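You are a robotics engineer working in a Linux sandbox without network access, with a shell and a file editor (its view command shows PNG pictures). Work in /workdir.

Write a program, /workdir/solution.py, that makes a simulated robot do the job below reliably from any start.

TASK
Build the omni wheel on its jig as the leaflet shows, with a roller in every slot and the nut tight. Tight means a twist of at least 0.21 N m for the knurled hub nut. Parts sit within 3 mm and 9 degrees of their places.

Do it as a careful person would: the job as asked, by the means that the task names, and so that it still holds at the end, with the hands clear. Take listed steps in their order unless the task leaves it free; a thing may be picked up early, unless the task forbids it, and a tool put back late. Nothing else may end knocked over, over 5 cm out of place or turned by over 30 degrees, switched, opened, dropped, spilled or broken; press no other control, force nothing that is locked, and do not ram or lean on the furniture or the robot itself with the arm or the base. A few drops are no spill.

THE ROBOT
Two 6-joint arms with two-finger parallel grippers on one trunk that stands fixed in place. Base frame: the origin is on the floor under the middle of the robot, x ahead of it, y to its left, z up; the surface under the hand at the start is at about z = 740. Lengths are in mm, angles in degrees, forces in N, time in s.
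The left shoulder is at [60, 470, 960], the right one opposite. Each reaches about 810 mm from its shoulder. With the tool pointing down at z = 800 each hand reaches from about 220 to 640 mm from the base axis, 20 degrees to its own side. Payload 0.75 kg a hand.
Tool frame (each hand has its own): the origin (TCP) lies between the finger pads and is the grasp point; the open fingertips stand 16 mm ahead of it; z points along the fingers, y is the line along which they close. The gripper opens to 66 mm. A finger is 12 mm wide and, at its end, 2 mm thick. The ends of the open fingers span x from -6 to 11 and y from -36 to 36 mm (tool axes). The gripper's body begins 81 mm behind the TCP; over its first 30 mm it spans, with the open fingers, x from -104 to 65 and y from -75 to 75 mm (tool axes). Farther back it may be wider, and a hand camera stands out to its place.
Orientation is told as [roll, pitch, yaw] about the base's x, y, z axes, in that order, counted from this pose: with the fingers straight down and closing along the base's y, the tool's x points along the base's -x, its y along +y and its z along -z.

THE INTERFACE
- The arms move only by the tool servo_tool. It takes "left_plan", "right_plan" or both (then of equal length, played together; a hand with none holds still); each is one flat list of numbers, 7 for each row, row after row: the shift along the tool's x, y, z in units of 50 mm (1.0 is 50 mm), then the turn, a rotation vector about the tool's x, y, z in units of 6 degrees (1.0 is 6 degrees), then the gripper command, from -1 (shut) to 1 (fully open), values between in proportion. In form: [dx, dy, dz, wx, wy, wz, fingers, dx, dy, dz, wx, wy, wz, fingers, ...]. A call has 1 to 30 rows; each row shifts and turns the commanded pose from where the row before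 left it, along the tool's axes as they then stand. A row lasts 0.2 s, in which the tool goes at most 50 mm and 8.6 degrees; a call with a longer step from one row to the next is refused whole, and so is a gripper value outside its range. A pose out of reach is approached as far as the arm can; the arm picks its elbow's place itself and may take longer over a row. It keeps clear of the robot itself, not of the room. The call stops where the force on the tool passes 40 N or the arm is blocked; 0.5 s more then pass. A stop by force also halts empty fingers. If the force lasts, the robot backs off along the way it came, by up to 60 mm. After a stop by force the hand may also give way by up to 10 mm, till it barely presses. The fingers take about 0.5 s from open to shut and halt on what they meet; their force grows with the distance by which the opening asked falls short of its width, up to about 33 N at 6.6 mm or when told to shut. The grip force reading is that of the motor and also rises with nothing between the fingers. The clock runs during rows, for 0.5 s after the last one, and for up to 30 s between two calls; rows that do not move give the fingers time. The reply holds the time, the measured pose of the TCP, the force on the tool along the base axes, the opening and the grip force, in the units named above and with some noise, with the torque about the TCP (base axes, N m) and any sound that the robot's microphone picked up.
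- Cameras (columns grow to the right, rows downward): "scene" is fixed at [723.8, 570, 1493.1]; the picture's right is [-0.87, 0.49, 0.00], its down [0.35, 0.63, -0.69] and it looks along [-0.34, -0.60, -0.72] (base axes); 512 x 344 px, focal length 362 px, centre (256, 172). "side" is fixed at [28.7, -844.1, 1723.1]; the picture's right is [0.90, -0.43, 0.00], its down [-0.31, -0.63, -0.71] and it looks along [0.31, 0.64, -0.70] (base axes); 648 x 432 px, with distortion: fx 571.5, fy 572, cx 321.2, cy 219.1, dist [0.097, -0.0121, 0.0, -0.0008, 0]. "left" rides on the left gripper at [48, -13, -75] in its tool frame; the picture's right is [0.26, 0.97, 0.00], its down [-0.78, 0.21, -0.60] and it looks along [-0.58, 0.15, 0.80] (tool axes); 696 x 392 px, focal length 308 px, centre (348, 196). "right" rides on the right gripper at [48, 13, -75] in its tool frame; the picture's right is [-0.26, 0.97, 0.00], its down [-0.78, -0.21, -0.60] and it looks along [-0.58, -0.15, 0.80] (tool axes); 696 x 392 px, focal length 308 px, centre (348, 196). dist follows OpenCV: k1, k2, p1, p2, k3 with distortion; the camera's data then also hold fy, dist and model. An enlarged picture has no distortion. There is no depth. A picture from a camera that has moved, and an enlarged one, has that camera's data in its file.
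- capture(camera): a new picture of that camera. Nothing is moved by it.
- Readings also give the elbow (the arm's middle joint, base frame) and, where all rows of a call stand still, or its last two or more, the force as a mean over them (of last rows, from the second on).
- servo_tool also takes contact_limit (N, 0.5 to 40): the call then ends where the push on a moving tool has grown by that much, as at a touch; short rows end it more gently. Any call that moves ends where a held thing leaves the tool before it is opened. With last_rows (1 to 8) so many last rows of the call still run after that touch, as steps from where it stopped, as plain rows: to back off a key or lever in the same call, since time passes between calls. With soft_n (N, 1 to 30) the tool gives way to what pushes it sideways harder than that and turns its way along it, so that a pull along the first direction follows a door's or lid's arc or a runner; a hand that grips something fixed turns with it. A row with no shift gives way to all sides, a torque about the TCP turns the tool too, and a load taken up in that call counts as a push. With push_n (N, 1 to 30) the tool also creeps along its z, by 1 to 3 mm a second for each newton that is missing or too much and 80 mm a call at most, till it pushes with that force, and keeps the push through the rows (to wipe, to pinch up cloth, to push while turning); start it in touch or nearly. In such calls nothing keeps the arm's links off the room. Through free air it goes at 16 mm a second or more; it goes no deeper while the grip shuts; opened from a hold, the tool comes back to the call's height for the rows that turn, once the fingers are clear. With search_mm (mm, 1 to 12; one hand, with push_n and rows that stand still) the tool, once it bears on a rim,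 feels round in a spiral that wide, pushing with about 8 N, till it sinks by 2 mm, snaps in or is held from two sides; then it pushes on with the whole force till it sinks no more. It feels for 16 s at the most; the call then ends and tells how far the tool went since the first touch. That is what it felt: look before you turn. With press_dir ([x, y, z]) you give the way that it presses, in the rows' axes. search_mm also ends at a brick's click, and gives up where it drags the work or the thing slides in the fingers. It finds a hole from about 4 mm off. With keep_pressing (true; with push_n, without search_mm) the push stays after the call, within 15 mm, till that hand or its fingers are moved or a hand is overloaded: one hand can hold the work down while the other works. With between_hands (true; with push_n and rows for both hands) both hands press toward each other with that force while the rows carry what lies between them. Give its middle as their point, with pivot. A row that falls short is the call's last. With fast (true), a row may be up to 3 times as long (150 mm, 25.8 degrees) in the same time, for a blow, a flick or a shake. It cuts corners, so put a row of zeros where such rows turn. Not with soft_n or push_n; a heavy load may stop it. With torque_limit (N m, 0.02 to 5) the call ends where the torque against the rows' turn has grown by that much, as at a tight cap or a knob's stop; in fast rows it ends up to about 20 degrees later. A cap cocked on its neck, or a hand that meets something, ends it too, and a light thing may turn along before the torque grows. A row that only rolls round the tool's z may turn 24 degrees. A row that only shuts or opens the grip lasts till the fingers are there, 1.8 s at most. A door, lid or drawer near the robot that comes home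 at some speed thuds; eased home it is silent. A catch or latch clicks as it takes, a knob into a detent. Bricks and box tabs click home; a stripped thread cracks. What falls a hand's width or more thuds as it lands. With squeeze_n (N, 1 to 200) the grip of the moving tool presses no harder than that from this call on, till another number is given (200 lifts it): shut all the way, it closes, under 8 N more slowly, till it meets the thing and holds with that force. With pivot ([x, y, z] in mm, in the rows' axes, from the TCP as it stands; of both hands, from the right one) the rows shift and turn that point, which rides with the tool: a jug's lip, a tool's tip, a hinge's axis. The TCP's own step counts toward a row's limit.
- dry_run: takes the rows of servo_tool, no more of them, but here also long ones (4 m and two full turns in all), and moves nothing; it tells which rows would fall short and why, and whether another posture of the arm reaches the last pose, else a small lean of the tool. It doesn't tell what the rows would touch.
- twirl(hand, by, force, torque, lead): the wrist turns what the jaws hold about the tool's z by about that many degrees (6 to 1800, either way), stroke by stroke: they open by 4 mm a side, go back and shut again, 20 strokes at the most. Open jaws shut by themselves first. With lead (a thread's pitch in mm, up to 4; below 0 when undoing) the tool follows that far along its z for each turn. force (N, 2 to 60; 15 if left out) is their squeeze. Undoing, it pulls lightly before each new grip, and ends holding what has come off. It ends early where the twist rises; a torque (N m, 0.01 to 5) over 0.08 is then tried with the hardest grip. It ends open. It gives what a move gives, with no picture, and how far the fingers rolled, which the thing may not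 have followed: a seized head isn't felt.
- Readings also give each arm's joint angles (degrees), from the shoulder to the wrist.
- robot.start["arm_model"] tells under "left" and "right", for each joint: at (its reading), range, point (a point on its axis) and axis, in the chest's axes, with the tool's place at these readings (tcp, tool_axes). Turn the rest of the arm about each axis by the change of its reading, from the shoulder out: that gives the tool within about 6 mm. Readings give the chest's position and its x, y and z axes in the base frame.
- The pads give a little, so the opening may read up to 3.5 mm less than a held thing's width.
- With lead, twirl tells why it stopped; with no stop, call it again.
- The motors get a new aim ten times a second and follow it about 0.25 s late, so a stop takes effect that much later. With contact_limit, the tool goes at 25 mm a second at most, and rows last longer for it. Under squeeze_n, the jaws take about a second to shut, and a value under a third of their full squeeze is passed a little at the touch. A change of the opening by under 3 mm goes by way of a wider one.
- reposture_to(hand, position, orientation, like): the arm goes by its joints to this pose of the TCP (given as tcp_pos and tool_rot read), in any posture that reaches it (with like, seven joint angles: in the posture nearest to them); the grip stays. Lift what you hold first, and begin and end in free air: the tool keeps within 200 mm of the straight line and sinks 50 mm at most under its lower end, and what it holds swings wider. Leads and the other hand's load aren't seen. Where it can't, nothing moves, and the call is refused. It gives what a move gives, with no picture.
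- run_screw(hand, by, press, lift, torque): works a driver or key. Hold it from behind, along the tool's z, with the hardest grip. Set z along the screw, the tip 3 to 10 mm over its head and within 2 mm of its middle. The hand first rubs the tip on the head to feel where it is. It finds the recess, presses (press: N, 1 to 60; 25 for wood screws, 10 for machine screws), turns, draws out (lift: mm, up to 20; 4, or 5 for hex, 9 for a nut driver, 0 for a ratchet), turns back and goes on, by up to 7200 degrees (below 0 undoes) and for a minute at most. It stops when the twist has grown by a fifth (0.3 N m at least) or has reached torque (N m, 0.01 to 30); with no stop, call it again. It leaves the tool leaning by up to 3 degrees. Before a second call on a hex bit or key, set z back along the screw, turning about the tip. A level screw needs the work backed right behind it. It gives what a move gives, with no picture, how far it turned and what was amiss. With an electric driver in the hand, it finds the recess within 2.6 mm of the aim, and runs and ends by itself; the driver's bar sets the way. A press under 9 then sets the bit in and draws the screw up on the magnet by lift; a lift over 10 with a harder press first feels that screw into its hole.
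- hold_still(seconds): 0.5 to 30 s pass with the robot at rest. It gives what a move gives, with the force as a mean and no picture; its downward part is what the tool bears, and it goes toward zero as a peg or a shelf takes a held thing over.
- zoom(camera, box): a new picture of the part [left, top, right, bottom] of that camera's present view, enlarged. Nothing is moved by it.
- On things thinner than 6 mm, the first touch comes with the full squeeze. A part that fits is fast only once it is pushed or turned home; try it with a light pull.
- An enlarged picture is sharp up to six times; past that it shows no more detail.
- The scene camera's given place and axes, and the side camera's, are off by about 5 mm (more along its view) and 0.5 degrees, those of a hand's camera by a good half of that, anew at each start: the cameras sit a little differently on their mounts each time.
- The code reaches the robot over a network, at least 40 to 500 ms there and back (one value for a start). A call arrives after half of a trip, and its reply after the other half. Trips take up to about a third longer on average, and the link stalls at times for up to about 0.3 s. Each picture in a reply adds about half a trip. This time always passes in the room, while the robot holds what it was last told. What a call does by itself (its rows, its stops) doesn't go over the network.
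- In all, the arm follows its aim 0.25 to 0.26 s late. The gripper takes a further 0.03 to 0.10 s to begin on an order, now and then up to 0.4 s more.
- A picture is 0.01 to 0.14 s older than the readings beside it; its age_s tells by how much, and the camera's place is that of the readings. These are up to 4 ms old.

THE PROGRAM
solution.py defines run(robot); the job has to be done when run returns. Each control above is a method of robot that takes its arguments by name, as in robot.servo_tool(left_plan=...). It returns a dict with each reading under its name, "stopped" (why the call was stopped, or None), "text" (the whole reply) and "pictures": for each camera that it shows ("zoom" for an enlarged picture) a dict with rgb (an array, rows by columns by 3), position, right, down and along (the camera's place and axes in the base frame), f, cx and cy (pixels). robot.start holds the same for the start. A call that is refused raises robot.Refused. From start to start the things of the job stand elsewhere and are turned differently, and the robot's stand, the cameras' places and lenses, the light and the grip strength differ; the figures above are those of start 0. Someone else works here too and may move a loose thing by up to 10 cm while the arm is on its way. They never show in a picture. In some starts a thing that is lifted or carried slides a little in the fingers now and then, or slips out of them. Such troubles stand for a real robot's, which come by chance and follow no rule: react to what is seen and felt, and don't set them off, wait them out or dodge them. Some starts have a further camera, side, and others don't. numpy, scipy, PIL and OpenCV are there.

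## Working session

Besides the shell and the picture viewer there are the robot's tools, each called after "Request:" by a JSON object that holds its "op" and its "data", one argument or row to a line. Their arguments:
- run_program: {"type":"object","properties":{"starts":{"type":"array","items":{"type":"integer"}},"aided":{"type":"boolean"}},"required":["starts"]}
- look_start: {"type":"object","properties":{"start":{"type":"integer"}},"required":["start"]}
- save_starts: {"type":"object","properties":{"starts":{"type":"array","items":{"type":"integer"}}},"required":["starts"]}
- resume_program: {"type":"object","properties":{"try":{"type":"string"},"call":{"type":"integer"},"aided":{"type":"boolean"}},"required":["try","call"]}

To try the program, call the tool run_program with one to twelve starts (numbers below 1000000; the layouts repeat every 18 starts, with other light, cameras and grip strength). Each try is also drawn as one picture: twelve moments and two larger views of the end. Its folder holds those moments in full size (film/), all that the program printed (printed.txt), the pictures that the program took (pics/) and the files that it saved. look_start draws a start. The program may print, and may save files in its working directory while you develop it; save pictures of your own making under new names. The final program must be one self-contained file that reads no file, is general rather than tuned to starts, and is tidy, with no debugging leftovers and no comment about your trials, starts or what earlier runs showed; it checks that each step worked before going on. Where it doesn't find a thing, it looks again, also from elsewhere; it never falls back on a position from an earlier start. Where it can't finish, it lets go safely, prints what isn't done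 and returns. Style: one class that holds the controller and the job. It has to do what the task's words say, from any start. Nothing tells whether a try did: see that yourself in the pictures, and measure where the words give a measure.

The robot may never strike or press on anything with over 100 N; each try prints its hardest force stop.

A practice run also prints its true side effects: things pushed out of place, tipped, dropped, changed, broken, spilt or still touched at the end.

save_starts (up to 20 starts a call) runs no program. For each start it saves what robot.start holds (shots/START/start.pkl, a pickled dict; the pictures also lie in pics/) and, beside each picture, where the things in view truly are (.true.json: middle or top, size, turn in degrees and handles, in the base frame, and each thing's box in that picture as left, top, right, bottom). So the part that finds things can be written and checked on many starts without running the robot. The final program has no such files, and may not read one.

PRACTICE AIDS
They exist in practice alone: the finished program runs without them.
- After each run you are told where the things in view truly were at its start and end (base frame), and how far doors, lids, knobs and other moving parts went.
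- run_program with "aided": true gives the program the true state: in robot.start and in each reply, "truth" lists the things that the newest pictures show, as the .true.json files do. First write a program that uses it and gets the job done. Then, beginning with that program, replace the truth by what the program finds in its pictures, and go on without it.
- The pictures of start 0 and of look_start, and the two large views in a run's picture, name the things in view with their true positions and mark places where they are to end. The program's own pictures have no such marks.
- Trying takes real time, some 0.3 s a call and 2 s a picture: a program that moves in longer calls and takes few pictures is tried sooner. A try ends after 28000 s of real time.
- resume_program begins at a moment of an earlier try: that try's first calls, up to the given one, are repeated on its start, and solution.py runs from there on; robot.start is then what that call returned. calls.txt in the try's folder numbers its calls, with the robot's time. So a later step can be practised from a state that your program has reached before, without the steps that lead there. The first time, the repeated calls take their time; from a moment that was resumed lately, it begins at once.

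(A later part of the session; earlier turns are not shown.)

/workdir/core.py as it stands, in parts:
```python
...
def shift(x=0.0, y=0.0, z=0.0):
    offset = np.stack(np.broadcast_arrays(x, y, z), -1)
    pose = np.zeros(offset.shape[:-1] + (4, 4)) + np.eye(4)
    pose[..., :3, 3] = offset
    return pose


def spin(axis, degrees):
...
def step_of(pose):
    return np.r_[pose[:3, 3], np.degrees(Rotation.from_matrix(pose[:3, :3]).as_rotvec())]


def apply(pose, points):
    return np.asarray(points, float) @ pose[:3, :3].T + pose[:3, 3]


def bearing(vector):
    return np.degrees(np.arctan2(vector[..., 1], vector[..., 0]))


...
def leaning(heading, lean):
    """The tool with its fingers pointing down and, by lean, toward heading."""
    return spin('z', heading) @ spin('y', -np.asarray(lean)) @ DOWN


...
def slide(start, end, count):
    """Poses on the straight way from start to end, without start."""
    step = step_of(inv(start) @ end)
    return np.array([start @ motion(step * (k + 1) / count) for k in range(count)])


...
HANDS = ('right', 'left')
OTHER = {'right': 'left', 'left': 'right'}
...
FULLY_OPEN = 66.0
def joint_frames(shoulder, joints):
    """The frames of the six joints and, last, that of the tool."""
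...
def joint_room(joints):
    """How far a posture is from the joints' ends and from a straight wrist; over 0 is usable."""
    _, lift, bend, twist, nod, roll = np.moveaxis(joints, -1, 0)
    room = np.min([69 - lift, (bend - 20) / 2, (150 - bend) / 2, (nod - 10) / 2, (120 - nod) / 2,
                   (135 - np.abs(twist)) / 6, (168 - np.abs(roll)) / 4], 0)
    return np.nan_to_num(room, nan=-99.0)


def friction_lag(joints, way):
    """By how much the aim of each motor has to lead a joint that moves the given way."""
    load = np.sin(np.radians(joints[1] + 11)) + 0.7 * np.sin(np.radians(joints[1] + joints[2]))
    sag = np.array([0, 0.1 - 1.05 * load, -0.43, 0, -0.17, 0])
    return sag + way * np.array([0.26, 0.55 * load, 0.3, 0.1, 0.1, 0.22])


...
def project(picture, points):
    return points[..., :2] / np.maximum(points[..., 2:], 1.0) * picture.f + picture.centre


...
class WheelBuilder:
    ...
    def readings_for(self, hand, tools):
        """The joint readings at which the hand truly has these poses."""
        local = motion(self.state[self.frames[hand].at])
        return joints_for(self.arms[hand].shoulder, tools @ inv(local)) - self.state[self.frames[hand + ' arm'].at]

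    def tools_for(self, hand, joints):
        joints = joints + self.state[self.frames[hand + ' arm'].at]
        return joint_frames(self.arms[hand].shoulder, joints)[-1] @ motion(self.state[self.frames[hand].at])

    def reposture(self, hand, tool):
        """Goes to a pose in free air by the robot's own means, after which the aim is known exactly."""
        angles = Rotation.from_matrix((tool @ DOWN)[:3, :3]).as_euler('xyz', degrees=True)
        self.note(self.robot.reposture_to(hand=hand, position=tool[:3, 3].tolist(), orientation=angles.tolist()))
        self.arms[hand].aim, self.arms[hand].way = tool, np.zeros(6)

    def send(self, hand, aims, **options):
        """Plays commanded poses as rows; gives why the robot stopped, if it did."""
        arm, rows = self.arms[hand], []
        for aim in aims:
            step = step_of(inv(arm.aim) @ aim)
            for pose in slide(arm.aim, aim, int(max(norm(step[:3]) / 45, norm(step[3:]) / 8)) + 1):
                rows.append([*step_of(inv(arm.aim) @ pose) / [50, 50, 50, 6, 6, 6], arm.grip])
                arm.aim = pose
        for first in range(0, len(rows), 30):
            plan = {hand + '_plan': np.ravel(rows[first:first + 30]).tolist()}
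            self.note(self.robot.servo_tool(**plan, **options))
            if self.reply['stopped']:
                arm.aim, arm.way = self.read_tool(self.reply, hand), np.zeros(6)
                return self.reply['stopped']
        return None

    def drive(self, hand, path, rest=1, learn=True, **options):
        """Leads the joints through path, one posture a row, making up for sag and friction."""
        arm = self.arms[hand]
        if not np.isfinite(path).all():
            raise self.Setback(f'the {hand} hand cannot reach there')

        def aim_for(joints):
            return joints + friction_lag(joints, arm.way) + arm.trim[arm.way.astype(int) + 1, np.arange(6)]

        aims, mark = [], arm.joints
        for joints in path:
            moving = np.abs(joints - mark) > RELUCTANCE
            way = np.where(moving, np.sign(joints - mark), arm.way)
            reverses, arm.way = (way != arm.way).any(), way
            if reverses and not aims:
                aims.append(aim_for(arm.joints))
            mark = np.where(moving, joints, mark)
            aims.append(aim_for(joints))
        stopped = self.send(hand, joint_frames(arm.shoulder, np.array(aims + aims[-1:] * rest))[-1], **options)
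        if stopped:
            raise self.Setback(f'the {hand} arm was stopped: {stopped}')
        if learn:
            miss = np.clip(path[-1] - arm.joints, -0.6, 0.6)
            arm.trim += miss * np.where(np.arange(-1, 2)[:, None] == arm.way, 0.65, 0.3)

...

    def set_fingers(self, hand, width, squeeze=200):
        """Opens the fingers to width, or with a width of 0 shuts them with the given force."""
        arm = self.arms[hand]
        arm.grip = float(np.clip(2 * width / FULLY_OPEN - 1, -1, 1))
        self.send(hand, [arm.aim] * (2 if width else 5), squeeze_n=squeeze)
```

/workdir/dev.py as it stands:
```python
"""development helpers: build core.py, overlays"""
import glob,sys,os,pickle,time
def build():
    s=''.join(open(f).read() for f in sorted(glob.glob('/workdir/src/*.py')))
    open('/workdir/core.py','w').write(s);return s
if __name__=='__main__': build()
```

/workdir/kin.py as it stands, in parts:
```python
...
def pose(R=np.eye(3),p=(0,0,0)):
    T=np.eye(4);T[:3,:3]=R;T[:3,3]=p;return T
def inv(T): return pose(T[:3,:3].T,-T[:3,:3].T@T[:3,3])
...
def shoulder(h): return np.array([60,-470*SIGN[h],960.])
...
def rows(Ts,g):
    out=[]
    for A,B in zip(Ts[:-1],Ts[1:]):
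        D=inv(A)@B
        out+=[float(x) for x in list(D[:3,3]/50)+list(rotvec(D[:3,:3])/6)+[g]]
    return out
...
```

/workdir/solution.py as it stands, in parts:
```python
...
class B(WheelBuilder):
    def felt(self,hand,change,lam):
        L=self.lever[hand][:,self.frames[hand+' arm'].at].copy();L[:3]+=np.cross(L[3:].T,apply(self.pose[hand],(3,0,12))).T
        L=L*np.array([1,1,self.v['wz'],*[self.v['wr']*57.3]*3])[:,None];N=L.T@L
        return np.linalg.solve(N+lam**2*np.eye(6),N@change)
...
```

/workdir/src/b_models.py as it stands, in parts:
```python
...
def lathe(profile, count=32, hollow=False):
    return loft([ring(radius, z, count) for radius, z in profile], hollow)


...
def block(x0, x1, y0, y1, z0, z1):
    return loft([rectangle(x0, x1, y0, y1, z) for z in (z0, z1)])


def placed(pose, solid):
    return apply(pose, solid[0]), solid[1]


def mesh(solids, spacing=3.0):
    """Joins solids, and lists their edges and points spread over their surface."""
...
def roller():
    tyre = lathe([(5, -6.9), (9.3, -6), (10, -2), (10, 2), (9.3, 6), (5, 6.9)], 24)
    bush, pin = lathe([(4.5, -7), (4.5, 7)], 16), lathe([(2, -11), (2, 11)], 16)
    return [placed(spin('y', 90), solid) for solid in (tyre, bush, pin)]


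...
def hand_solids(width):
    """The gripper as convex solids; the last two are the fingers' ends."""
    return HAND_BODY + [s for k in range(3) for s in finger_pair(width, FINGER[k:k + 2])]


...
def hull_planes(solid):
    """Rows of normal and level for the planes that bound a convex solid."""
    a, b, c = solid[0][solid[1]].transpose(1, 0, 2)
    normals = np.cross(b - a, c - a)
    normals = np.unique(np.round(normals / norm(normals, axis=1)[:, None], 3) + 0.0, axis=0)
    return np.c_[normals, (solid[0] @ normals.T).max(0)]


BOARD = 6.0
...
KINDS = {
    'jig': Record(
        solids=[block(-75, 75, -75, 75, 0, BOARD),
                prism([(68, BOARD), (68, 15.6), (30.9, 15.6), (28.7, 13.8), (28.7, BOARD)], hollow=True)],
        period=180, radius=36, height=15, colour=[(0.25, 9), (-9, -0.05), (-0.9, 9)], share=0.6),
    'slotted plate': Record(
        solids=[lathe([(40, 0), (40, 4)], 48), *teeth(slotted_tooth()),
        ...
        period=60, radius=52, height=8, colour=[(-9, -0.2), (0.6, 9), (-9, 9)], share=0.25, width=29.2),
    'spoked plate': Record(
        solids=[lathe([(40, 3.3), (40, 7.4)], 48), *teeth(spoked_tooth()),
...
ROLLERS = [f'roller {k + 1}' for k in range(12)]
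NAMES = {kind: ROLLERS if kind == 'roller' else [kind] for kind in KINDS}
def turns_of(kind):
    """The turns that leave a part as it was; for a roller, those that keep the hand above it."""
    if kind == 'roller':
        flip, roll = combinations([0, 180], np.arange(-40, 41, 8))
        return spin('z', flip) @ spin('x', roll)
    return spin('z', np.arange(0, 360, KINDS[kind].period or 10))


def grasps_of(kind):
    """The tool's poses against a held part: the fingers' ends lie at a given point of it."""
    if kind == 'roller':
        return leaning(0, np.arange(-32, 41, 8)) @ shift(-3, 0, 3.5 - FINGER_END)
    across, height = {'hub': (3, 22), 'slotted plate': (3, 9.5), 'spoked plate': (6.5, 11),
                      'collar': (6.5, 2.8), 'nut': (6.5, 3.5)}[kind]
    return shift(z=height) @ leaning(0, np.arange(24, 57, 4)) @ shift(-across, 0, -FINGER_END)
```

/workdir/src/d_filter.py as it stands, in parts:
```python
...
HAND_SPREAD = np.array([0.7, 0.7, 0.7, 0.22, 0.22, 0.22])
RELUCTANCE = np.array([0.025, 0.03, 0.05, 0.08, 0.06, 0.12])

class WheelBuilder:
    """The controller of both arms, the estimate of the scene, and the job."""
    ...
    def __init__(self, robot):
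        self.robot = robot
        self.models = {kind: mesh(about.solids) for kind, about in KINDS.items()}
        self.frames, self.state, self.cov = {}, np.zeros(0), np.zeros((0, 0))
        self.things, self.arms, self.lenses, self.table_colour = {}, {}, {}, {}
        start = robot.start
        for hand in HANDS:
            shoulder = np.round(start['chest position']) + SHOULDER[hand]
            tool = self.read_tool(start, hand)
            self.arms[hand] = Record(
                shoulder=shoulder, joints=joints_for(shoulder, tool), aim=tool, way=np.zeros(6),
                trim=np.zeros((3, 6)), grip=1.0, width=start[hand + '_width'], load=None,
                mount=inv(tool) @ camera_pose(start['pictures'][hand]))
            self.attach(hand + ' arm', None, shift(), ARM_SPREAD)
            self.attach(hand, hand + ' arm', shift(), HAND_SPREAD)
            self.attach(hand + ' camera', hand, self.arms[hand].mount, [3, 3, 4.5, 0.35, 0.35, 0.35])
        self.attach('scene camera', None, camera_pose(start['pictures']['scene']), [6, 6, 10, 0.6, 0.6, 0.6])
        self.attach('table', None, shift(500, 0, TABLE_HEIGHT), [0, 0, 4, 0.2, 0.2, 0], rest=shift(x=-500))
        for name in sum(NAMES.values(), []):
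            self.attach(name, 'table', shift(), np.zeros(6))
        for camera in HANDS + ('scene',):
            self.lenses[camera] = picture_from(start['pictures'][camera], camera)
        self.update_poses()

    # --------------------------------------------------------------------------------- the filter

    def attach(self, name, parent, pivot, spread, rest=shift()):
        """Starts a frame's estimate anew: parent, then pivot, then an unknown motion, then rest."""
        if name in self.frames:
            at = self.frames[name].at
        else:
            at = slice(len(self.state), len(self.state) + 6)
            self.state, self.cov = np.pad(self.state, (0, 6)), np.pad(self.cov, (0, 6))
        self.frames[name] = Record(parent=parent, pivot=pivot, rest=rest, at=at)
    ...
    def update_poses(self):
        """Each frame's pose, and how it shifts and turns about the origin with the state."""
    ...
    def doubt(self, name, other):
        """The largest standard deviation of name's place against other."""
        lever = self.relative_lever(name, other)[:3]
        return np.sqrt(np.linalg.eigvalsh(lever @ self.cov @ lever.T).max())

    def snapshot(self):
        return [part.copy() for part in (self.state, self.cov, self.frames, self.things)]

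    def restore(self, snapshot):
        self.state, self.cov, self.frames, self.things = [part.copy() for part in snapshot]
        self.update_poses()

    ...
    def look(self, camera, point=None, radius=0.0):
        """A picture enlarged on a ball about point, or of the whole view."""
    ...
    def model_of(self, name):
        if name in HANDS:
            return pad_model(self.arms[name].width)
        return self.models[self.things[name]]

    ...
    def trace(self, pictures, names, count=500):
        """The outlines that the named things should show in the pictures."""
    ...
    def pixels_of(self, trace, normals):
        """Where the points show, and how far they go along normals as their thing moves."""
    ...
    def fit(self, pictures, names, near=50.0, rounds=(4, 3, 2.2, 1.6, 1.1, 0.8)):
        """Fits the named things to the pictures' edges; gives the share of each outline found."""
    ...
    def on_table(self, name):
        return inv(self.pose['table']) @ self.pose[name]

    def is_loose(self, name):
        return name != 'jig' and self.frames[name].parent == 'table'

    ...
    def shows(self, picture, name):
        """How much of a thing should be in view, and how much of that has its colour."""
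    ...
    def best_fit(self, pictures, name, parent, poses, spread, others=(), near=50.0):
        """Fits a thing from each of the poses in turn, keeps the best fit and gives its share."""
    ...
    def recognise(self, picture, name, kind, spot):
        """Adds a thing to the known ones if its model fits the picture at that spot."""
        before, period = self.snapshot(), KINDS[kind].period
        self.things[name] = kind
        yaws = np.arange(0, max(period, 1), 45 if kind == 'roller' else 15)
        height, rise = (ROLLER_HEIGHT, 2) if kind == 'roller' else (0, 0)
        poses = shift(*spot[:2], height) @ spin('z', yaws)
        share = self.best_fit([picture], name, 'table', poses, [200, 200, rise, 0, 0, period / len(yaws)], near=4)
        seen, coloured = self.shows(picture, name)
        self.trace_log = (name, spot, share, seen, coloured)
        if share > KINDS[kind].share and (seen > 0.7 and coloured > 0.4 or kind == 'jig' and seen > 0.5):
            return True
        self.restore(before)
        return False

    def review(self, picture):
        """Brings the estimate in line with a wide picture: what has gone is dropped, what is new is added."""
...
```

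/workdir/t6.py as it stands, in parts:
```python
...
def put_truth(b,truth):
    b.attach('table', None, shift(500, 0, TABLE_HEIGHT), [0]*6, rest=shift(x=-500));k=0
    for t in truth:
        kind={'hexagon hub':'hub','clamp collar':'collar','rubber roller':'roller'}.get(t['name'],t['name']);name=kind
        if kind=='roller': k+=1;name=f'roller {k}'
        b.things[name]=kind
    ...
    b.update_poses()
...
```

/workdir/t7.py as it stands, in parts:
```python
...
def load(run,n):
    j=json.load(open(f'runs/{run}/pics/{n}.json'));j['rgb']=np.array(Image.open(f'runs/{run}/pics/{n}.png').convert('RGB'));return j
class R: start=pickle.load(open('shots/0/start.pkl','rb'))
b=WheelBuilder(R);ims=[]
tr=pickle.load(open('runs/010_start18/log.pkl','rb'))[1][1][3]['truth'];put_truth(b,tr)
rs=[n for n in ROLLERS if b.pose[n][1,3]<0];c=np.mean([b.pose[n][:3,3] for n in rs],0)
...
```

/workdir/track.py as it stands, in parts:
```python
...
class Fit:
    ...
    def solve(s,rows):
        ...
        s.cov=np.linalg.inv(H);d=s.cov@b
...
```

View /workdir/v/a.png

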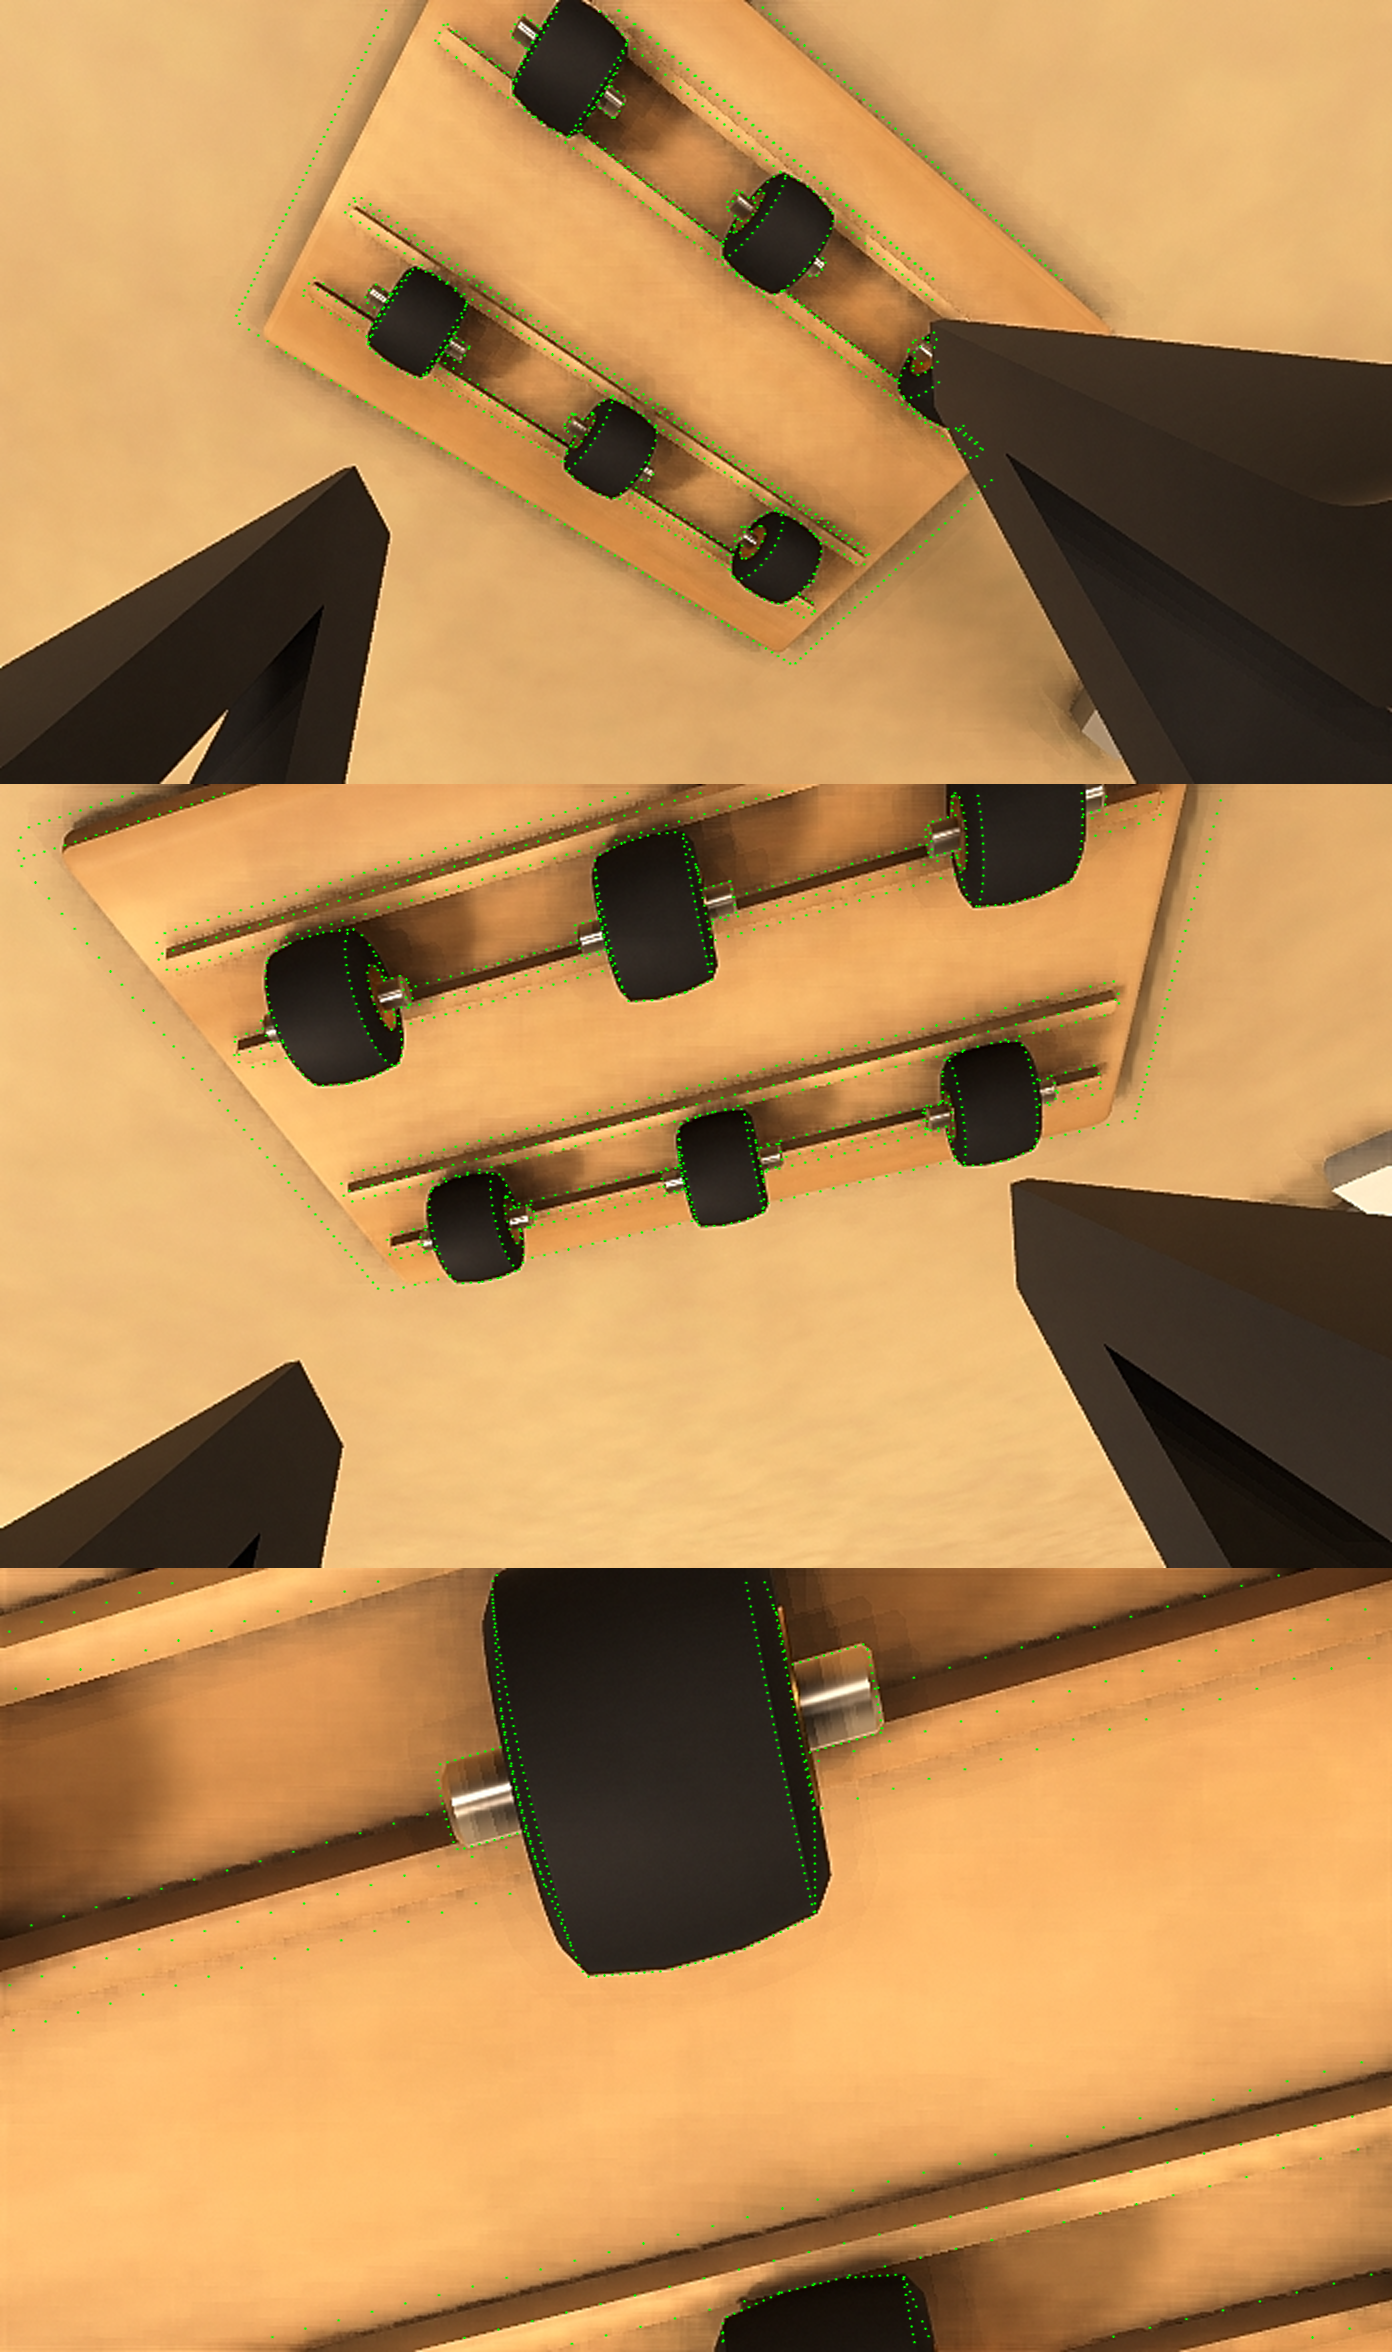

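```bash
cd /workdir && python3 - <<'EOF'
s=open('src/b_models.py').read()
s=s.replace("tyre = lathe([(5, -6.9), (9.3, -6), (10, -2), (10, 2), (9.3, 6), (5, 6.9)], 24)","tyre = lathe([(8.3, -6.8), (9.3, -6), (10, -2), (10, 2), (9.3, 6), (8.3, 6.8)], 24)")
s=s.replace("bush, pin = lathe([(4.5, -7), (4.5, 7)], 16)","bush, pin = lathe([(4.5, -7), (4.5, 7)], 16)")
open('src/b_models.py','w').write(s)
s=open('src/d_filter.py').read()
s=s.replace("RELUCTANCE = np.array([0.025, 0.03, 0.05, 0.08, 0.06, 0.12])","""RELUCTANCE = np.array([0.04, 0.12, 0.15, 0.16, 0.12, 0.24])
JOINT_STRIDE = np.array([3.0, 3.0, 4.0, 7.0, 7.0, 8.0])
FINGERTIP = (3, 0, 12)""")
s=s.replace("trim=np.zeros((3, 6)), grip=1.0, width=start[hand + '_width'], load=None,","trim=np.zeros((3, 6)), wish=np.zeros(6), grip=1.0, width=start[hand + '_width'],")
s=s.replace("self.things, self.arms, self.lenses, self.table_colour = {}, {}, {}, {}","self.things, self.arms, self.lenses, self.table_colour = {}, {}, {}, {}\n        self.racks, self.seated = {}, {}")
s=s.replace('''        self.trace_log = (name, spot, share, seen, coloured)
''','''        self.log('recognise', name, spot[:2], share, seen, coloured)
''')
s=s.replace('''    # --------------------------------------------------------------------------------- the filter
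''','''    def log(self, *words, pictures=(), names=()):
        pass

    # --------------------------------------------------------------------------------- the filter
''')
open('src/d_filter.py','w').write(s)

s=open('src/e_motion.py').read()
i=s.index('    def drive(');j=s.index('    def set_fingers')
s=s[:i]+'''    def felt(self, hand, change):
        """The part of a change of the joints that shows at the fingertips."""
        lever = self.lever[hand][:, self.frames[hand + ' arm'].at].copy()
        lever[:3] += np.cross(lever[3:].T, apply(self.pose[hand], FINGERTIP)).T
        lever *= np.array([1, 1, 0.7, 57, 57, 57])[:, None]
        return np.linalg.solve(lever.T @ lever + 1.5 * np.eye(6), lever.T @ lever @ change)

    def aims_for(self, hand, path):
        """Commanded poses that lead the joints through path, making up for sag and friction."""
        arm, aims = self.arms[hand], []
        if not np.isfinite(path).all():
            raise self.Setback(f'the {hand} hand cannot reach there')
        mark = arm.joints
        for joints in path:
            moving = np.abs(joints - mark) > RELUCTANCE
            arm.way, mark = np.where(moving, np.sign(joints - mark), arm.way), np.where(moving, joints, mark)
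            aims.append(joints + friction_lag(joints, arm.way) + arm.trim[arm.way.astype(int) + 1, np.arange(6)])
        return list(joint_frames(arm.shoulder, np.array(aims))[-1])

    def drive(self, hand, path, rest=1, learn=True, **options):
        """Moves the joints through path, one posture a row, and learns from where they come to rest."""
        arm, wish = self.arms[hand], path[-1]
        offset = arm.joints - arm.wish
        if np.abs(offset).max() < 2:
            path = path + np.outer(np.arange(1, len(path) + 1) / len(path), offset - self.felt(hand, offset))
        aims = self.aims_for(hand, path)
        self.send(hand, aims + aims[-1:] * rest, **options)
        arm.wish = wish
        if learn:
            miss = np.clip(self.felt(hand, path[-1] - arm.joints), -0.6, 0.6)
            arm.trim += miss * np.where(np.arange(-1, 2)[:, None] == arm.way, 0.35, 0.21)

    def straight(self, hand, goal, stride=8.0, **options):
        step = step_of(inv(self.pose[hand]) @ goal)
        count = int(max(norm(step[:3]) / stride, norm(step[3:]) / 4)) + 1
        self.drive(hand, self.readings_for(hand, slide(self.pose[hand], goal, count)), **options)

    def settle(self, hand, goal, within=0.6, point=FINGERTIP, tries=7):
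        """Corrects the hand's pose until a point of it is that close sideways; gives the miss."""
        for left in range(tries, -1, -1):
            miss = apply(goal, point) - apply(self.pose[hand], point)
            turn = norm(step_of(inv(self.pose[hand]) @ goal)[3:])
            miss = max(norm(miss[:2]), abs(miss[2]) / 2, turn / 1.5)
            if miss < within or not left:
                self.log('settle', tries - left, miss)
                return miss
            self.straight(hand, goal)

'''+s[j:]
s=s.replace('''    def send(self, hand, aims, **options):
        """Plays commanded poses as rows; gives why the robot stopped, if it did."""
''','''    def send(self, hand, aims, **options):
        """Plays commanded poses as rows."""
''')
s=s.replace('''                return self.reply['stopped']
        return None
''','''                raise self.Setback(f'the {hand} arm was stopped: {self.reply["stopped"]}')
''')
open('src/e_motion.py','w').write(s)
EOF
cat > src/f_plan.py <<'EOF'

    # --------------------------------------------------------------------------------- planning

    def held_by(self, hand):
        return next((name for name in self.things if self.frames[name].parent == hand), None)

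    def obstacles(self, hand, without=None):
        """Points on all that the hand must not touch."""
        clouds = [apply(self.pose[name], self.model_of(name).cloud) for name in self.things
                  if name not in (without, self.held_by(hand))]
        return np.concatenate(clouds + [apply(self.pose['table'], cloud) for cloud in self.racks.values()])

    def clearance(self, tool, solids, points, enough):
        """How far the solids, which ride with the tool, stay from the points and from the table."""
        points = apply(inv(tool), points[norm(points - tool[:3, 3], axis=1) < 190])
        least = enough
        for corners, planes in solids:
            near = points[((points > corners.min(0) - least) & (points < corners.max(0) + least)).all(1)]
            if len(near):
                least = min(least, (near @ planes[:, :3].T - planes[:, 3]).max(1).min())
            heights = apply(inv(self.pose['table']) @ tool, corners)[:, 2]
            least = min(least, heights.min() + 5 * (corners[:, 2].max() > 0))
        return least

    def body(self, hand, width, load=None):
        """The convex solids of a hand, and a box round the thing that it holds."""
        solids = hand_solids(width)
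        if load:
            corners = self.model_of(load).corners
            box = block(*np.c_[corners.min(0), corners.max(0)].ravel())
            solids = solids + [placed(inv(self.pose[hand]) @ self.pose[load], box)]
        return [(solid[0], hull_planes(solid)) for solid in solids]

    def travel(self, hand, goal, **options):
        """Takes the hand to a pose in the free, on as low an arch as clears everything."""
        arm = self.arms[hand]
        start, end = arm.joints, self.readings_for(hand, goal)
        if not np.isfinite(end).all():
            raise self.Setback(f'the {hand} hand cannot reach there')
        solids, points = self.body(hand, arm.width, self.held_by(hand)), self.obstacles(hand)
        needed = min(self.clearance(tool, solids, points, 15) for tool in (self.pose[hand], goal)) - 2
        best = -np.inf, None
        for arch in (0, 20, 45, 75, 110, 150):
            count = int(1.3 * max(np.abs((end - start) / JOINT_STRIDE).max(), arch / 10)) + 2
            time = np.linspace(0, 1, count + 1)[1:]
            tools = self.tools_for(hand, start + np.outer(time ** 2 * (3 - 2 * time), end - start))
            tools = shift(z=arch * np.sin(np.pi * time)) @ tools
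            path = self.readings_for(hand, tools)
            if not np.abs(np.diff(np.r_[[start], path], axis=0)).max() < 25:
                continue
            between = np.concatenate([slide(a, b, 2) for a, b in zip([self.pose[hand], *tools], tools)])
            room = min(self.clearance(tool, solids, points, needed) for tool in between)
            best = max(best, (room, path), key=lambda option: option[0])
            if room >= needed:
                break
        if best[0] < min(needed, 3):
            raise self.Setback(f'the {hand} hand has no free way')
        self.drive(hand, best[1], rest=2, **options)

    def viewpoint(self, hand, point, distance, azimuth, elevation):
        """The tool's pose from which its camera has the point above the fingers in its picture."""
        sight = self.arms[hand].mount[:3, :3] @ [0, -0.36, 1]
        sight /= norm(sight)
        turn = leaning(azimuth + 180, 90 - elevation)
        turn = turn @ spin('x', np.degrees(np.arcsin(sight[1]))) @ spin('y', np.degrees(np.arctan2(-sight[0], sight[2])))
        return shift(*point) @ turn @ shift(*(-distance * sight - self.arms[hand].mount[:3, 3]))

    def ease(self, hand, tools, lift):
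        """How well the arm reaches poses and those lifted above them: 1 is well, under 0 not at all."""
        rooms = [joint_room(self.readings_for(hand, shift(z=z) @ tools)) for z in (0, lift)]
        return np.minimum(np.min(rooms, 0) - 1, 9) / 9

    def best_pose(self, hand, tools, lift, solids, points):
        """The merit and the index of the most fitting of some poses of the tool."""
        ease = self.ease(hand, tools, lift)
        merits = ease - (1 + tools[:, 2, 2]) - 2 * (ease < 0)
        best = -np.inf, None
        for index in np.argsort(-merits):
            if ease[index] < 0 or merits[index] + 1.5 < best[0]:
                break
            room = self.clearance(tools[index], solids, points, 4.0)
            if room > 0.5:
                best = max(best, (merits[index] + 1.5 * room / 4, index), key=lambda option: option[0])
        return best

    def plan(self, hand, name, seat):
        """How the hand best takes a part and sets it on a seat, or None if it cannot."""
        kind = self.things[name]
        turns, points, best = turns_of(kind), self.obstacles(hand, without=name), None
        solids = self.body(hand, KINDS[kind].width + 2 * GAP_TO_LET_GO)
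        for grasp in grasps_of(kind):
            setting, end = self.best_pose(hand, self.pose[seat.parent] @ seat.pose @ turns @ grasp,
                                          seat.gates[0] + 10, solids, points)
            for gap in GAPS_TO_TAKE if end is not None else ():
                width = KINDS[kind].width + 2 * gap
                taking, start = self.best_pose(hand, self.pose[name] @ turns @ grasp, HOVER, self.body(hand, width), points)
                merit = setting + taking + gap / 10
                if start is not None and (best is None or merit > best.merit):
                    best = Record(hand=hand, name=name, merit=merit, width=width, grasp=grasp,
                                  taken=turns[start], set=turns[end])
        return best
EOF
cat > src/g_job.py <<'EOF'

    # --------------------------------------------------------------------------------- the job

    def stand_by(self, hand):
        """Takes a hand to its post beside the jig, from where its camera watches the other hand."""
        post = self.viewpoint(hand, self.pose['jig'][:3, 3] + [0, 0, 35], 290, -SIDE[hand] * 105, 40)
        if norm(step_of(inv(self.pose[hand]) @ post)[:3]) > 15:
            self.arms[hand].grip = 1.0
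            self.travel(hand, post)

    def survey(self):
        """Looks over the table with both hands, which finds the things and calibrates the arms."""
        for hand in HANDS:
            self.reposture(hand, shift(300, -330 * SIDE[hand], 1000) @ leaning(30 * SIDE[hand], 0))
        for hand in HANDS:
            for x, y, z, heading, lean in SURVEY:
                self.travel(hand, shift(x, -y * SIDE[hand], z) @ leaning(heading * SIDE[hand], lean))
                self.review(self.look(hand))
            if 'jig' not in self.things:
                raise self.Setback('the jig was not found')
            self.stand_by(hand)
            self.refine([self.look(hand, self.pose['jig'][:3, 3], 110)], ['jig'])
        for name in ROLLERS:
            if name in self.things:
                self.racks[name] = apply(shift(*self.on_table(name)[:2, 3]), RACK_PATCH)

    def refine(self, pictures, names):
        shares = self.fit(pictures, names)
        self.log('refine', shares, pictures=pictures, names=names)
        return shares

    def landmarks(self):
        """The things on the jig that are large and plain enough to steer by."""
        return [name for name in ('jig', 'slotted plate', 'spoked plate', 'hub')
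                if name in self.things and (name == 'jig' or name in self.seated.values())]

    def locate(self, hand, name):
        """Takes a close look at a loose part; tells whether it is there."""
        kind, before = self.things[name], self.snapshot()
        model, period = self.models[kind], KINDS[kind].period
        picture = self.look(hand, apply(self.pose[name], model.middle), model.radius + 20)
        yaws = {'slotted plate': [0, 30], 'roller': [0, 45, 90, 135]}.get(kind, [0])
        spread = [30, 30, 0.5, 0, 2, 15] if kind == 'roller' else [30, 30, 0, 0, 0, period / 6]
        before = self.snapshot()
        share = self.best_fit([picture], name, 'table', self.on_table(name) @ spin('z', yaws), spread, near=4)
        seen, coloured = self.shows(picture, name)
        self.log('locate', name, share, seen, coloured, pictures=[picture], names=[name, hand])
        if share > KINDS[kind].share and coloured > 0.4:
            return True
        self.restore(before)
        return False

    def choose(self, seat):
        """The best plan to fill a seat; its own hand and the parts nearest to it come first."""
        for hands in ([seat.hand], [OTHER[seat.hand]]) if seat.hand else (HANDS,):
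            names = [name for name in NAMES[seat.kind] if name in self.things and self.is_loose(name)]
            names.sort(key=lambda name: norm(self.pose[name][:2, 3] - self.arms[hands[0]].shoulder[:2]))
            for name in names:
                plans = [plan for plan in (self.plan(hand, name, seat) for hand in hands) if plan]
                if plans:
                    return max(plans, key=lambda plan: plan.merit)
        raise self.Setback(f'no {seat.kind} can be reached')

    def take(self, seat):
        """Picks up a part for the seat and gives the plan by which it is held."""
        plan = self.choose(seat)
        hand, name = plan.hand, plan.name
        self.stand_by(OTHER[hand])
        for _ in range(4):
            tool = self.pose[name] @ plan.taken @ plan.grasp
            self.log('plan', hand, name, plan.merit, plan.width, self.readings_for(hand, tool))
            self.arms[hand].grip = 2 * plan.width / FULLY_OPEN - 1
            self.travel(hand, shift(z=HOVER) @ tool)
            if not self.locate(hand, name):
                del self.things[name]
                raise self.Setback(f'the {name} is no longer where it was')
            moved = step_of(inv(tool) @ self.pose[name] @ plan.taken @ plan.grasp)
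            if norm(moved[:3]) < 5 and norm(moved[3:]) < 8:
                break
            plan = self.plan(hand, name, seat)
            if plan is None:
                raise self.Setback(f'the {name} cannot be reached')
        tool = self.pose[name] @ plan.taken @ plan.grasp
        self.straight(hand, shift(z=NEARLY) @ tool)
        self.settle(hand, shift(z=NEARLY) @ tool, within=1.0)
        self.straight(hand, shift(z=1) @ tool, stride=5)
        self.settle(hand, shift(z=0.5) @ tool, within=0.8, tries=3)
        self.log('grasp', step_of(inv(tool) @ self.pose[hand]), pictures=[hand], names=[name, hand])
        self.set_fingers(hand, 0, SQUEEZE)
        self.log('shut', self.arms[hand].width, self.reply[hand + '_grip_force'], pictures=[hand], names=[name, hand])
        self.attach(name, hand, shift(*FINGERTIP), [1.5, 0.3, 1.5, 1, 3, 1], rest=shift(*np.negative(FINGERTIP)) @ inv(plan.grasp))
        self.update_poses()
        self.check_hold(hand)
        self.straight(hand, shift(z=LIFT) @ self.pose[hand], learn=False)
        return plan

    def check_hold(self, hand):
        name = self.held_by(hand)
        if abs(self.arms[hand].width - KINDS[self.things[name]].width + 1) > 3.5:
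            del self.things[name]
            raise self.Setback(f'the {name} is not in the fingers')

    def watch(self, hand, point, radius):
        return [self.look(camera, point, radius) for camera in (hand, OTHER[hand])]

    def measure(self, hand, seat):
        """Measures the held part against the wheel, with the cameras of both hands."""
        name = self.held_by(hand)
        self.check_hold(hand)
        self.attach(name, hand, shift(*FINGERTIP), [2.5, 0.5, 2.5, 1.5, 5, 1.5],
                    rest=shift(*np.negative(FINGERTIP)) @ inv(self.pose[hand]) @ self.pose[name])
        model = self.model_of(name)
        ends = apply(self.pose[name], model.middle), (self.pose[seat.parent] @ seat.pose)[:3, 3]
        pictures = self.watch(hand, np.mean(ends, 0), max(model.radius, 30) + norm(ends[0] - ends[1]) / 2)
        shares = self.refine(pictures, self.landmarks() + [name])
        self.log('in hand', self.state[self.frames[name].at], self.doubt(name, seat.parent))
        return shares[name]

    def set_down(self, plan, seat):
        """Leads the held part through the seat's gates and lets it go there."""
        hand, name = plan.hand, plan.name

        def tool_at(height):
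            return self.pose[seat.parent] @ shift(z=height) @ seat.pose @ plan.set @ inv(self.pose[name]) @ self.pose[hand]

        def height():
            return (inv(self.pose[seat.parent]) @ self.pose[name])[2, 3] - seat.pose[2, 3]

        self.travel(hand, tool_at(seat.gates[0] + 10))
        self.measure(hand, seat)
        origin = (inv(self.pose[hand]) @ self.pose[name])[:3, 3]
        for gate in seat.gates:
            for attempt in range(5):
                self.straight(hand, tool_at(gate + 3))
                self.settle(hand, tool_at(gate + 3), point=origin)
                below = max(gate - 6, 0)
                self.straight(hand, tool_at(below), stride=4.5, learn=False)
                self.log('gate', gate, height(), step_of(inv(tool_at(below)) @ self.pose[hand]), self.reply[hand + '_contact_force'])
                if height() < max(gate - 2.5, 2):
                    break
                self.straight(hand, tool_at(gate + 5), learn=False)
                self.measure(hand, seat)
            else:
                raise self.Setback(f'the {name} does not go in')
        if height() > 1.5:
            self.straight(hand, tool_at(0), stride=5, learn=False)
        self.log('down', height(), step_of(inv(tool_at(0)) @ self.pose[hand]), pictures=HANDS, names=[name])
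        self.set_fingers(hand, KINDS[seat.kind].width + 2 * GAP_TO_LET_GO)
        self.attach(name, seat.parent, seat.pose @ plan.set, [1, 1, 2, 2, 2, 3])
        self.straight(hand, shift(z=seat.gates[0] + 20) @ self.pose[hand], learn=False)

    def mount(self, seat):
        plan = self.take(seat)
        self.set_down(plan, seat)
        name = plan.name
        model = self.model_of(name)
        pictures = self.watch(plan.hand, apply(self.pose[name], model.middle), model.radius + 20)
        self.refine(pictures, self.landmarks() + [name])
        self.log('seated', name, self.state[self.frames[name].at])
        self.seated[seat.label] = name

    def build(self):
        if not self.things:
            self.survey()
        for seat in SEATS:
            if seat.label not in self.seated:
                self.log('checkpoint', seat.label)
                self.mount(seat)
EOF
python3 - <<'EOF'
s=open('/workdir/src/d_filter.py').read()
s=s.replace('''FINGERTIP = (3, 0, 12)''','''FINGERTIP = (3, 0, 12)
SIDE = {'right': 1, 'left': -1}
SURVEY = [(290, 150, 1030, 10, 5), (400, 260, 1000, 15, 5), (470, 130, 1000, 15, 18)]
HOVER, NEARLY, LIFT = 40.0, 14.0, 25.0
GAPS_TO_TAKE, GAP_TO_LET_GO = (7.0, 4.0), 3.0
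SQUEEZE = 15.0
RACK_PATCH = np.array([[x, y, 9.0] for x in range(-33, 34, 3) for y in range(-33, 34, 3) if np.hypot(x, y) < 35])


def roller_seat(azimuth, hand):
    return Record(label=f'roller at {azimuth} degrees', kind='roller', parent='slotted plate', hand=hand, gates=[9],
                  azimuth=azimuth, pose=None)


# gates: the heights above the seat at which a part has to pass a rim
SEATS = [
    Record(label='hub', kind='hub', parent='jig', pose=shift(z=BOARD), gates=[9.6], hand=None),
    Record(label='slotted plate', kind='slotted plate', parent='hub', pose=shift(z=9.6), gates=[57, 35], hand=None),
    *[roller_seat(azimuth, 'right') for azimuth in (-90, -60, -30)],
    *[roller_seat(azimuth, 'left') for azimuth in (0, 30, 60, 90, 120, 150)],
    *[roller_seat(azimuth, 'right') for azimuth in (240, 210, 180)],
    Record(label='spoked plate', kind='spoked plate', parent='slotted plate', pose=shift(z=16), gates=[38, 6], hand=None),
    Record(label='collar', kind='collar', parent='hub', pose=shift(z=45.3), gates=[21], hand=None),
]''')
open('/workdir/src/d_filter.py','w').write(s)
s=open('/workdir/src/g_job.py').read()
s=s.replace('''    def mount(self, seat):
''','''    def mount(self, seat):
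        if seat.kind == 'roller':
            azimuth = 30 * round((seat.azimuth - bearing(self.pose[seat.parent][:2, 0])) / 30)
            seat.pose = spin('z', azimuth) @ shift(52.3, 0, 12) @ spin('z', 90)
''')
open('/workdir/src/g_job.py','w').write(s)
EOF
cat > dbg.py <<'EOF'
from core import *
import core,pickle,time,os,traceback
np.set_printoptions(precision=2,suppress=True,linewidth=190)
def overlay(b,pic,names,scale=1,text=''):
    im=cv2.resize(pic.rgb[...,::-1],None,fx=scale,fy=scale,interpolation=cv2.INTER_CUBIC)
    for t in b.trace([pic],[n for n in names if n in b.things or n in HANDS],400):
        for u in (b.pixels_of(t,t.normals)[0]+0.5)*scale-0.5:
            cv2.circle(im,(int(round(u[0]*8)),int(round(u[1]*8))),5,(255,0,255) if t.name in HANDS else (0,255,0),-1,cv2.LINE_AA,3)
    cv2.putText(im,text,(3,im.shape[0]-6),0,0.5,(0,0,0),3);cv2.putText(im,text,(3,im.shape[0]-6),0,0.5,(255,255,255),1)
    return im
class Recorder:
    """wraps the robot: counts calls and keeps every reply"""
    def __init__(s,robot,n=0): s.r=robot;s.start=robot.start;s.Refused=robot.Refused;s.n=n;s.log=[];s.truth=robot.start.get('truth')
    def __getattr__(s,k):
        f=getattr(s.r,k)
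        def g(**a):
            s.n+=1;r=f(**a)
            if r.get('truth'): s.truth=r['truth']
            s.log.append((s.n,k,a,r));return r
        return g
def fmt(w):
    if isinstance(w,dict): return '{'+' '.join(f'{k}:{fmt(v)}' for k,v in w.items())+'}'
    if isinstance(w,(float,np.floating)): return f'{w:.2f}'
    if isinstance(w,(list,tuple,np.ndarray)) and len(w) and not isinstance(w[0],str): return '['+' '.join(f'{x:.2f}' for x in np.ravel(w))+']'
    return str(w)
class Dev(WheelBuilder):
    extra=True
    def log(s,*words,pictures=(),names=()):
        with open('log.txt','a') as f: print(s.robot.n,*map(fmt,words),file=f)
        os.makedirs('o',exist_ok=True)
        for p in pictures:
            if isinstance(p,str):
                if not s.extra: continue
                m=s.model_of(names[0]);p=s.look(p,apply(s.pose[names[0]],m.middle),min(m.radius,40)+20)
            cv2.imwrite(f'o/{s.robot.n:04d}_{words[0].replace(" ","")}_{p.camera}.jpg',overlay(s,p,names,1,f'{s.robot.n} {words[0]} {p.camera}'),[1,92])
        if words[0]=='checkpoint':
            pickle.dump({k:v for k,v in s.__dict__.items() if k not in('robot','models')},open(f'ck_{s.robot.n}.pkl','wb'))
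def start(robot,cls=Dev,run=None,call=0):
    R=Recorder(robot,call)
    if run is None: return cls(R)
    b=cls.__new__(cls);b.robot=R;b.models={kind: mesh(about.solids) for kind, about in KINDS.items()}
    b.__dict__.update(pickle.load(open(f'/workdir/runs/{run}/ck_{call}.pkl','rb')));return b
def guarded(b,f):
    t=time.process_time()
    try: f()
    except Exception:
        b.log('EXC',traceback.format_exc());print(traceback.format_exc()[-600:])
    b.log('checkpoint','end, cpu',time.process_time()-t)
    pickle.dump((b.robot.start,[(n,k,a,{x:y for x,y in r.items() if x!='pictures'}) for n,k,a,r in b.robot.log]),open('log.pkl','wb'))
EOF
python3 dev.py; cat > t8.py <<'EOF'
from dbg import *
from t6 import put_truth
class R: start=pickle.load(open('shots/0/start.pkl','rb'))
b=WheelBuilder(R)
tr=pickle.load(open('runs/010_start18/log.pkl','rb'))[1][1][3]['truth'];put_truth(b,tr)
b.things['jig']='jig';b.attach('jig','table',shift(566,0,0)@spin('z',90),[0]*6);b.update_poses()
for h in HANDS:
    for x,y,z,hd,l in SURVEY:
        q=b.readings_for(h,shift(x,-y*SIDE[h],z)@leaning(hd*SIDE[h],l));print(q,joint_room(q))
    for az in (85,95,105,115):
      for el in (35,40,50):
        T=b.viewpoint(h,[566,0,775],290,-SIDE[h]*az,el);q=b.readings_for(h,T);C=T@b.arms[h].mount
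        print(h,az,el,T[:3,3],q,joint_room(q).round(),project(b.lenses[h],apply(inv(C),[566,0,775])))
t=time.time();p=b.choose(SEATS[0]);print(time.time()-t,p.hand,p.merit,p.width,b.readings_for(p.hand,b.pose['hub']@p.taken@p.grasp),b.readings_for(p.hand,b.pose['jig']@SEATS[0].pose@p.set@p.grasp))
EOF
python3 t8.py
```

```text
[56.12  4.42 90.5  -3.64 81.62 46.54] 19.188413872992967
[32.45  5.4  95.03 -1.55 74.81 17.79] 22.241369528516753
[42.76 24.25 69.41 -8.78 70.51 29.54] 21.03641472272305
right 85 35 [ 585.38 -151.1   912.23] [ 19.66  57.1   33.8   38.5   84.23 -80.31] 7.0 [347.5   84.58]
right 85 40 [ 584.29 -138.61  924.98] [22.15   nan   nan   nan   nan   nan] -99.0 [347.5   84.58]
right 85 50 [ 581.84 -110.55  946.95] [27.41   nan   nan   nan   nan   nan] -99.0 [347.5   84.58]
right 95 35 [ 558.85 -152.17  912.23] [ 21.03  42.52  61.49  39.86  66.96 -79.79] 16.0 [347.5   84.58]
right 95 40 [ 559.94 -139.68  924.98] [ 23.52  44.5   53.37  33.07  71.79 -71.62] 17.0 [347.5   84.58]
right 95 50 [ 562.4  -111.62  946.95] [ 28.61  58.83  18.56  21.81  92.42 -55.55] -1.0 [347.5   84.58]
right 105 35 [ 532.54 -148.61  912.23] [ 23.55  33.58  77.7   41.17  53.7  -74.77] 16.0 [347.5   84.58]
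right 105 40 [ 535.78 -136.5   924.98] [ 25.87  35.47  69.74  32.7   59.07 -64.81] 17.0 [347.5   84.58]
right 105 50 [ 543.07 -109.3   946.95] [ 30.48  44.35  46.27  19.91  75.89 -49.18] 13.0 [347.5   84.58]
right 115 35 [ 507.24 -140.55  912.23] [ 27.37  27.03  89.1   40.92  41.73 -66.16] 16.0 [347.5   84.58]
right 115 40 [ 512.54 -129.18  924.98] [ 29.3   29.11  80.79  30.53  48.34 -54.32] 17.0 [347.5   84.58]
right 115 50 [ 524.44 -103.66  946.95] [ 33.01  37.67  58.34  17.19  66.78 -38.46] 19.0 [347.5   84.58]
[-56.12   4.42  90.5    3.64  81.62 -46.54] 19.188413872992967
[-32.45   5.4   95.03   1.55  74.81 -17.79] 22.241369528516753
[-42.76  24.25  69.41   8.78  70.51 -29.54] 21.03641472272305
left 85 35 [584.82 151.94 912.6 ] [-19.6   56.67  34.56 -38.51  83.98  80.55] 7.0 [347.5   84.58]
left 85 40 [583.73 139.41 925.41] [-22.1   63.42  16.85 -33.24  92.73  71.61] -2.0 [347.5   84.58]
left 85 50 [581.26 111.27 947.51] [-27.38    nan    nan    nan    nan    nan] -99.0 [347.5   84.58]
left 95 35 [558.15 152.9  912.6 ] [-20.99  42.27  61.89 -39.89  66.86  79.91] 16.0 [347.5   84.58]
left 95 40 [559.25 140.37 925.41] [-23.48  44.21  53.82 -33.09  71.66  71.73] 17.0 [347.5   84.58]
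left 95 50 [561.71 112.23 947.51] [-28.59  57.78  20.54 -21.79  91.56  55.9 ] 0.0 [347.5   84.58]
left 105 35 [531.72 149.21 912.6 ] [-23.53  33.35  78.03 -41.2   53.62  74.85] 16.0 [347.5   84.58]
left 105 40 [534.97 137.07 925.41] [-25.86  35.22  70.08 -32.72  58.97  64.86] 17.0 [347.5   84.58]
left 105 50 [542.29 109.78 947.51] [-30.48  44.03  46.74 -19.9   75.73  49.22] 13.0 [347.5   84.58]
left 115 35 [506.33 140.99 912.6 ] [-27.38  26.82  89.38 -40.94  41.65  66.19] 16.0 [347.5   84.58]
left 115 40 [511.64 129.6  925.41] [-29.32  28.89  81.07 -30.52  48.27  54.32] 17.0 [347.5   84.58]
left 115 50 [523.58 103.99 947.51] [-33.04  37.42  58.68 -17.16  66.69  38.45] 19.0 [347.5   84.58]
0.2631711959838867 right 5.122132937786399 30.0 [ 42.89  43.03  88.85 -51.9   31.19  85.38] [ 45.67  60.76  50.76 -16.24  34.59  26.28]
```

```bash
cd /workdir && cp solution.py old/ctl_experiment.py && cat > solution.py <<'EOF'
import sys;sys.path.insert(0,'/workdir')
from dbg import *
def run(robot):
    b=start(robot)
    del SEATS[4:]
    guarded(b,b.build)
EOF
```

```text
(no output)
```

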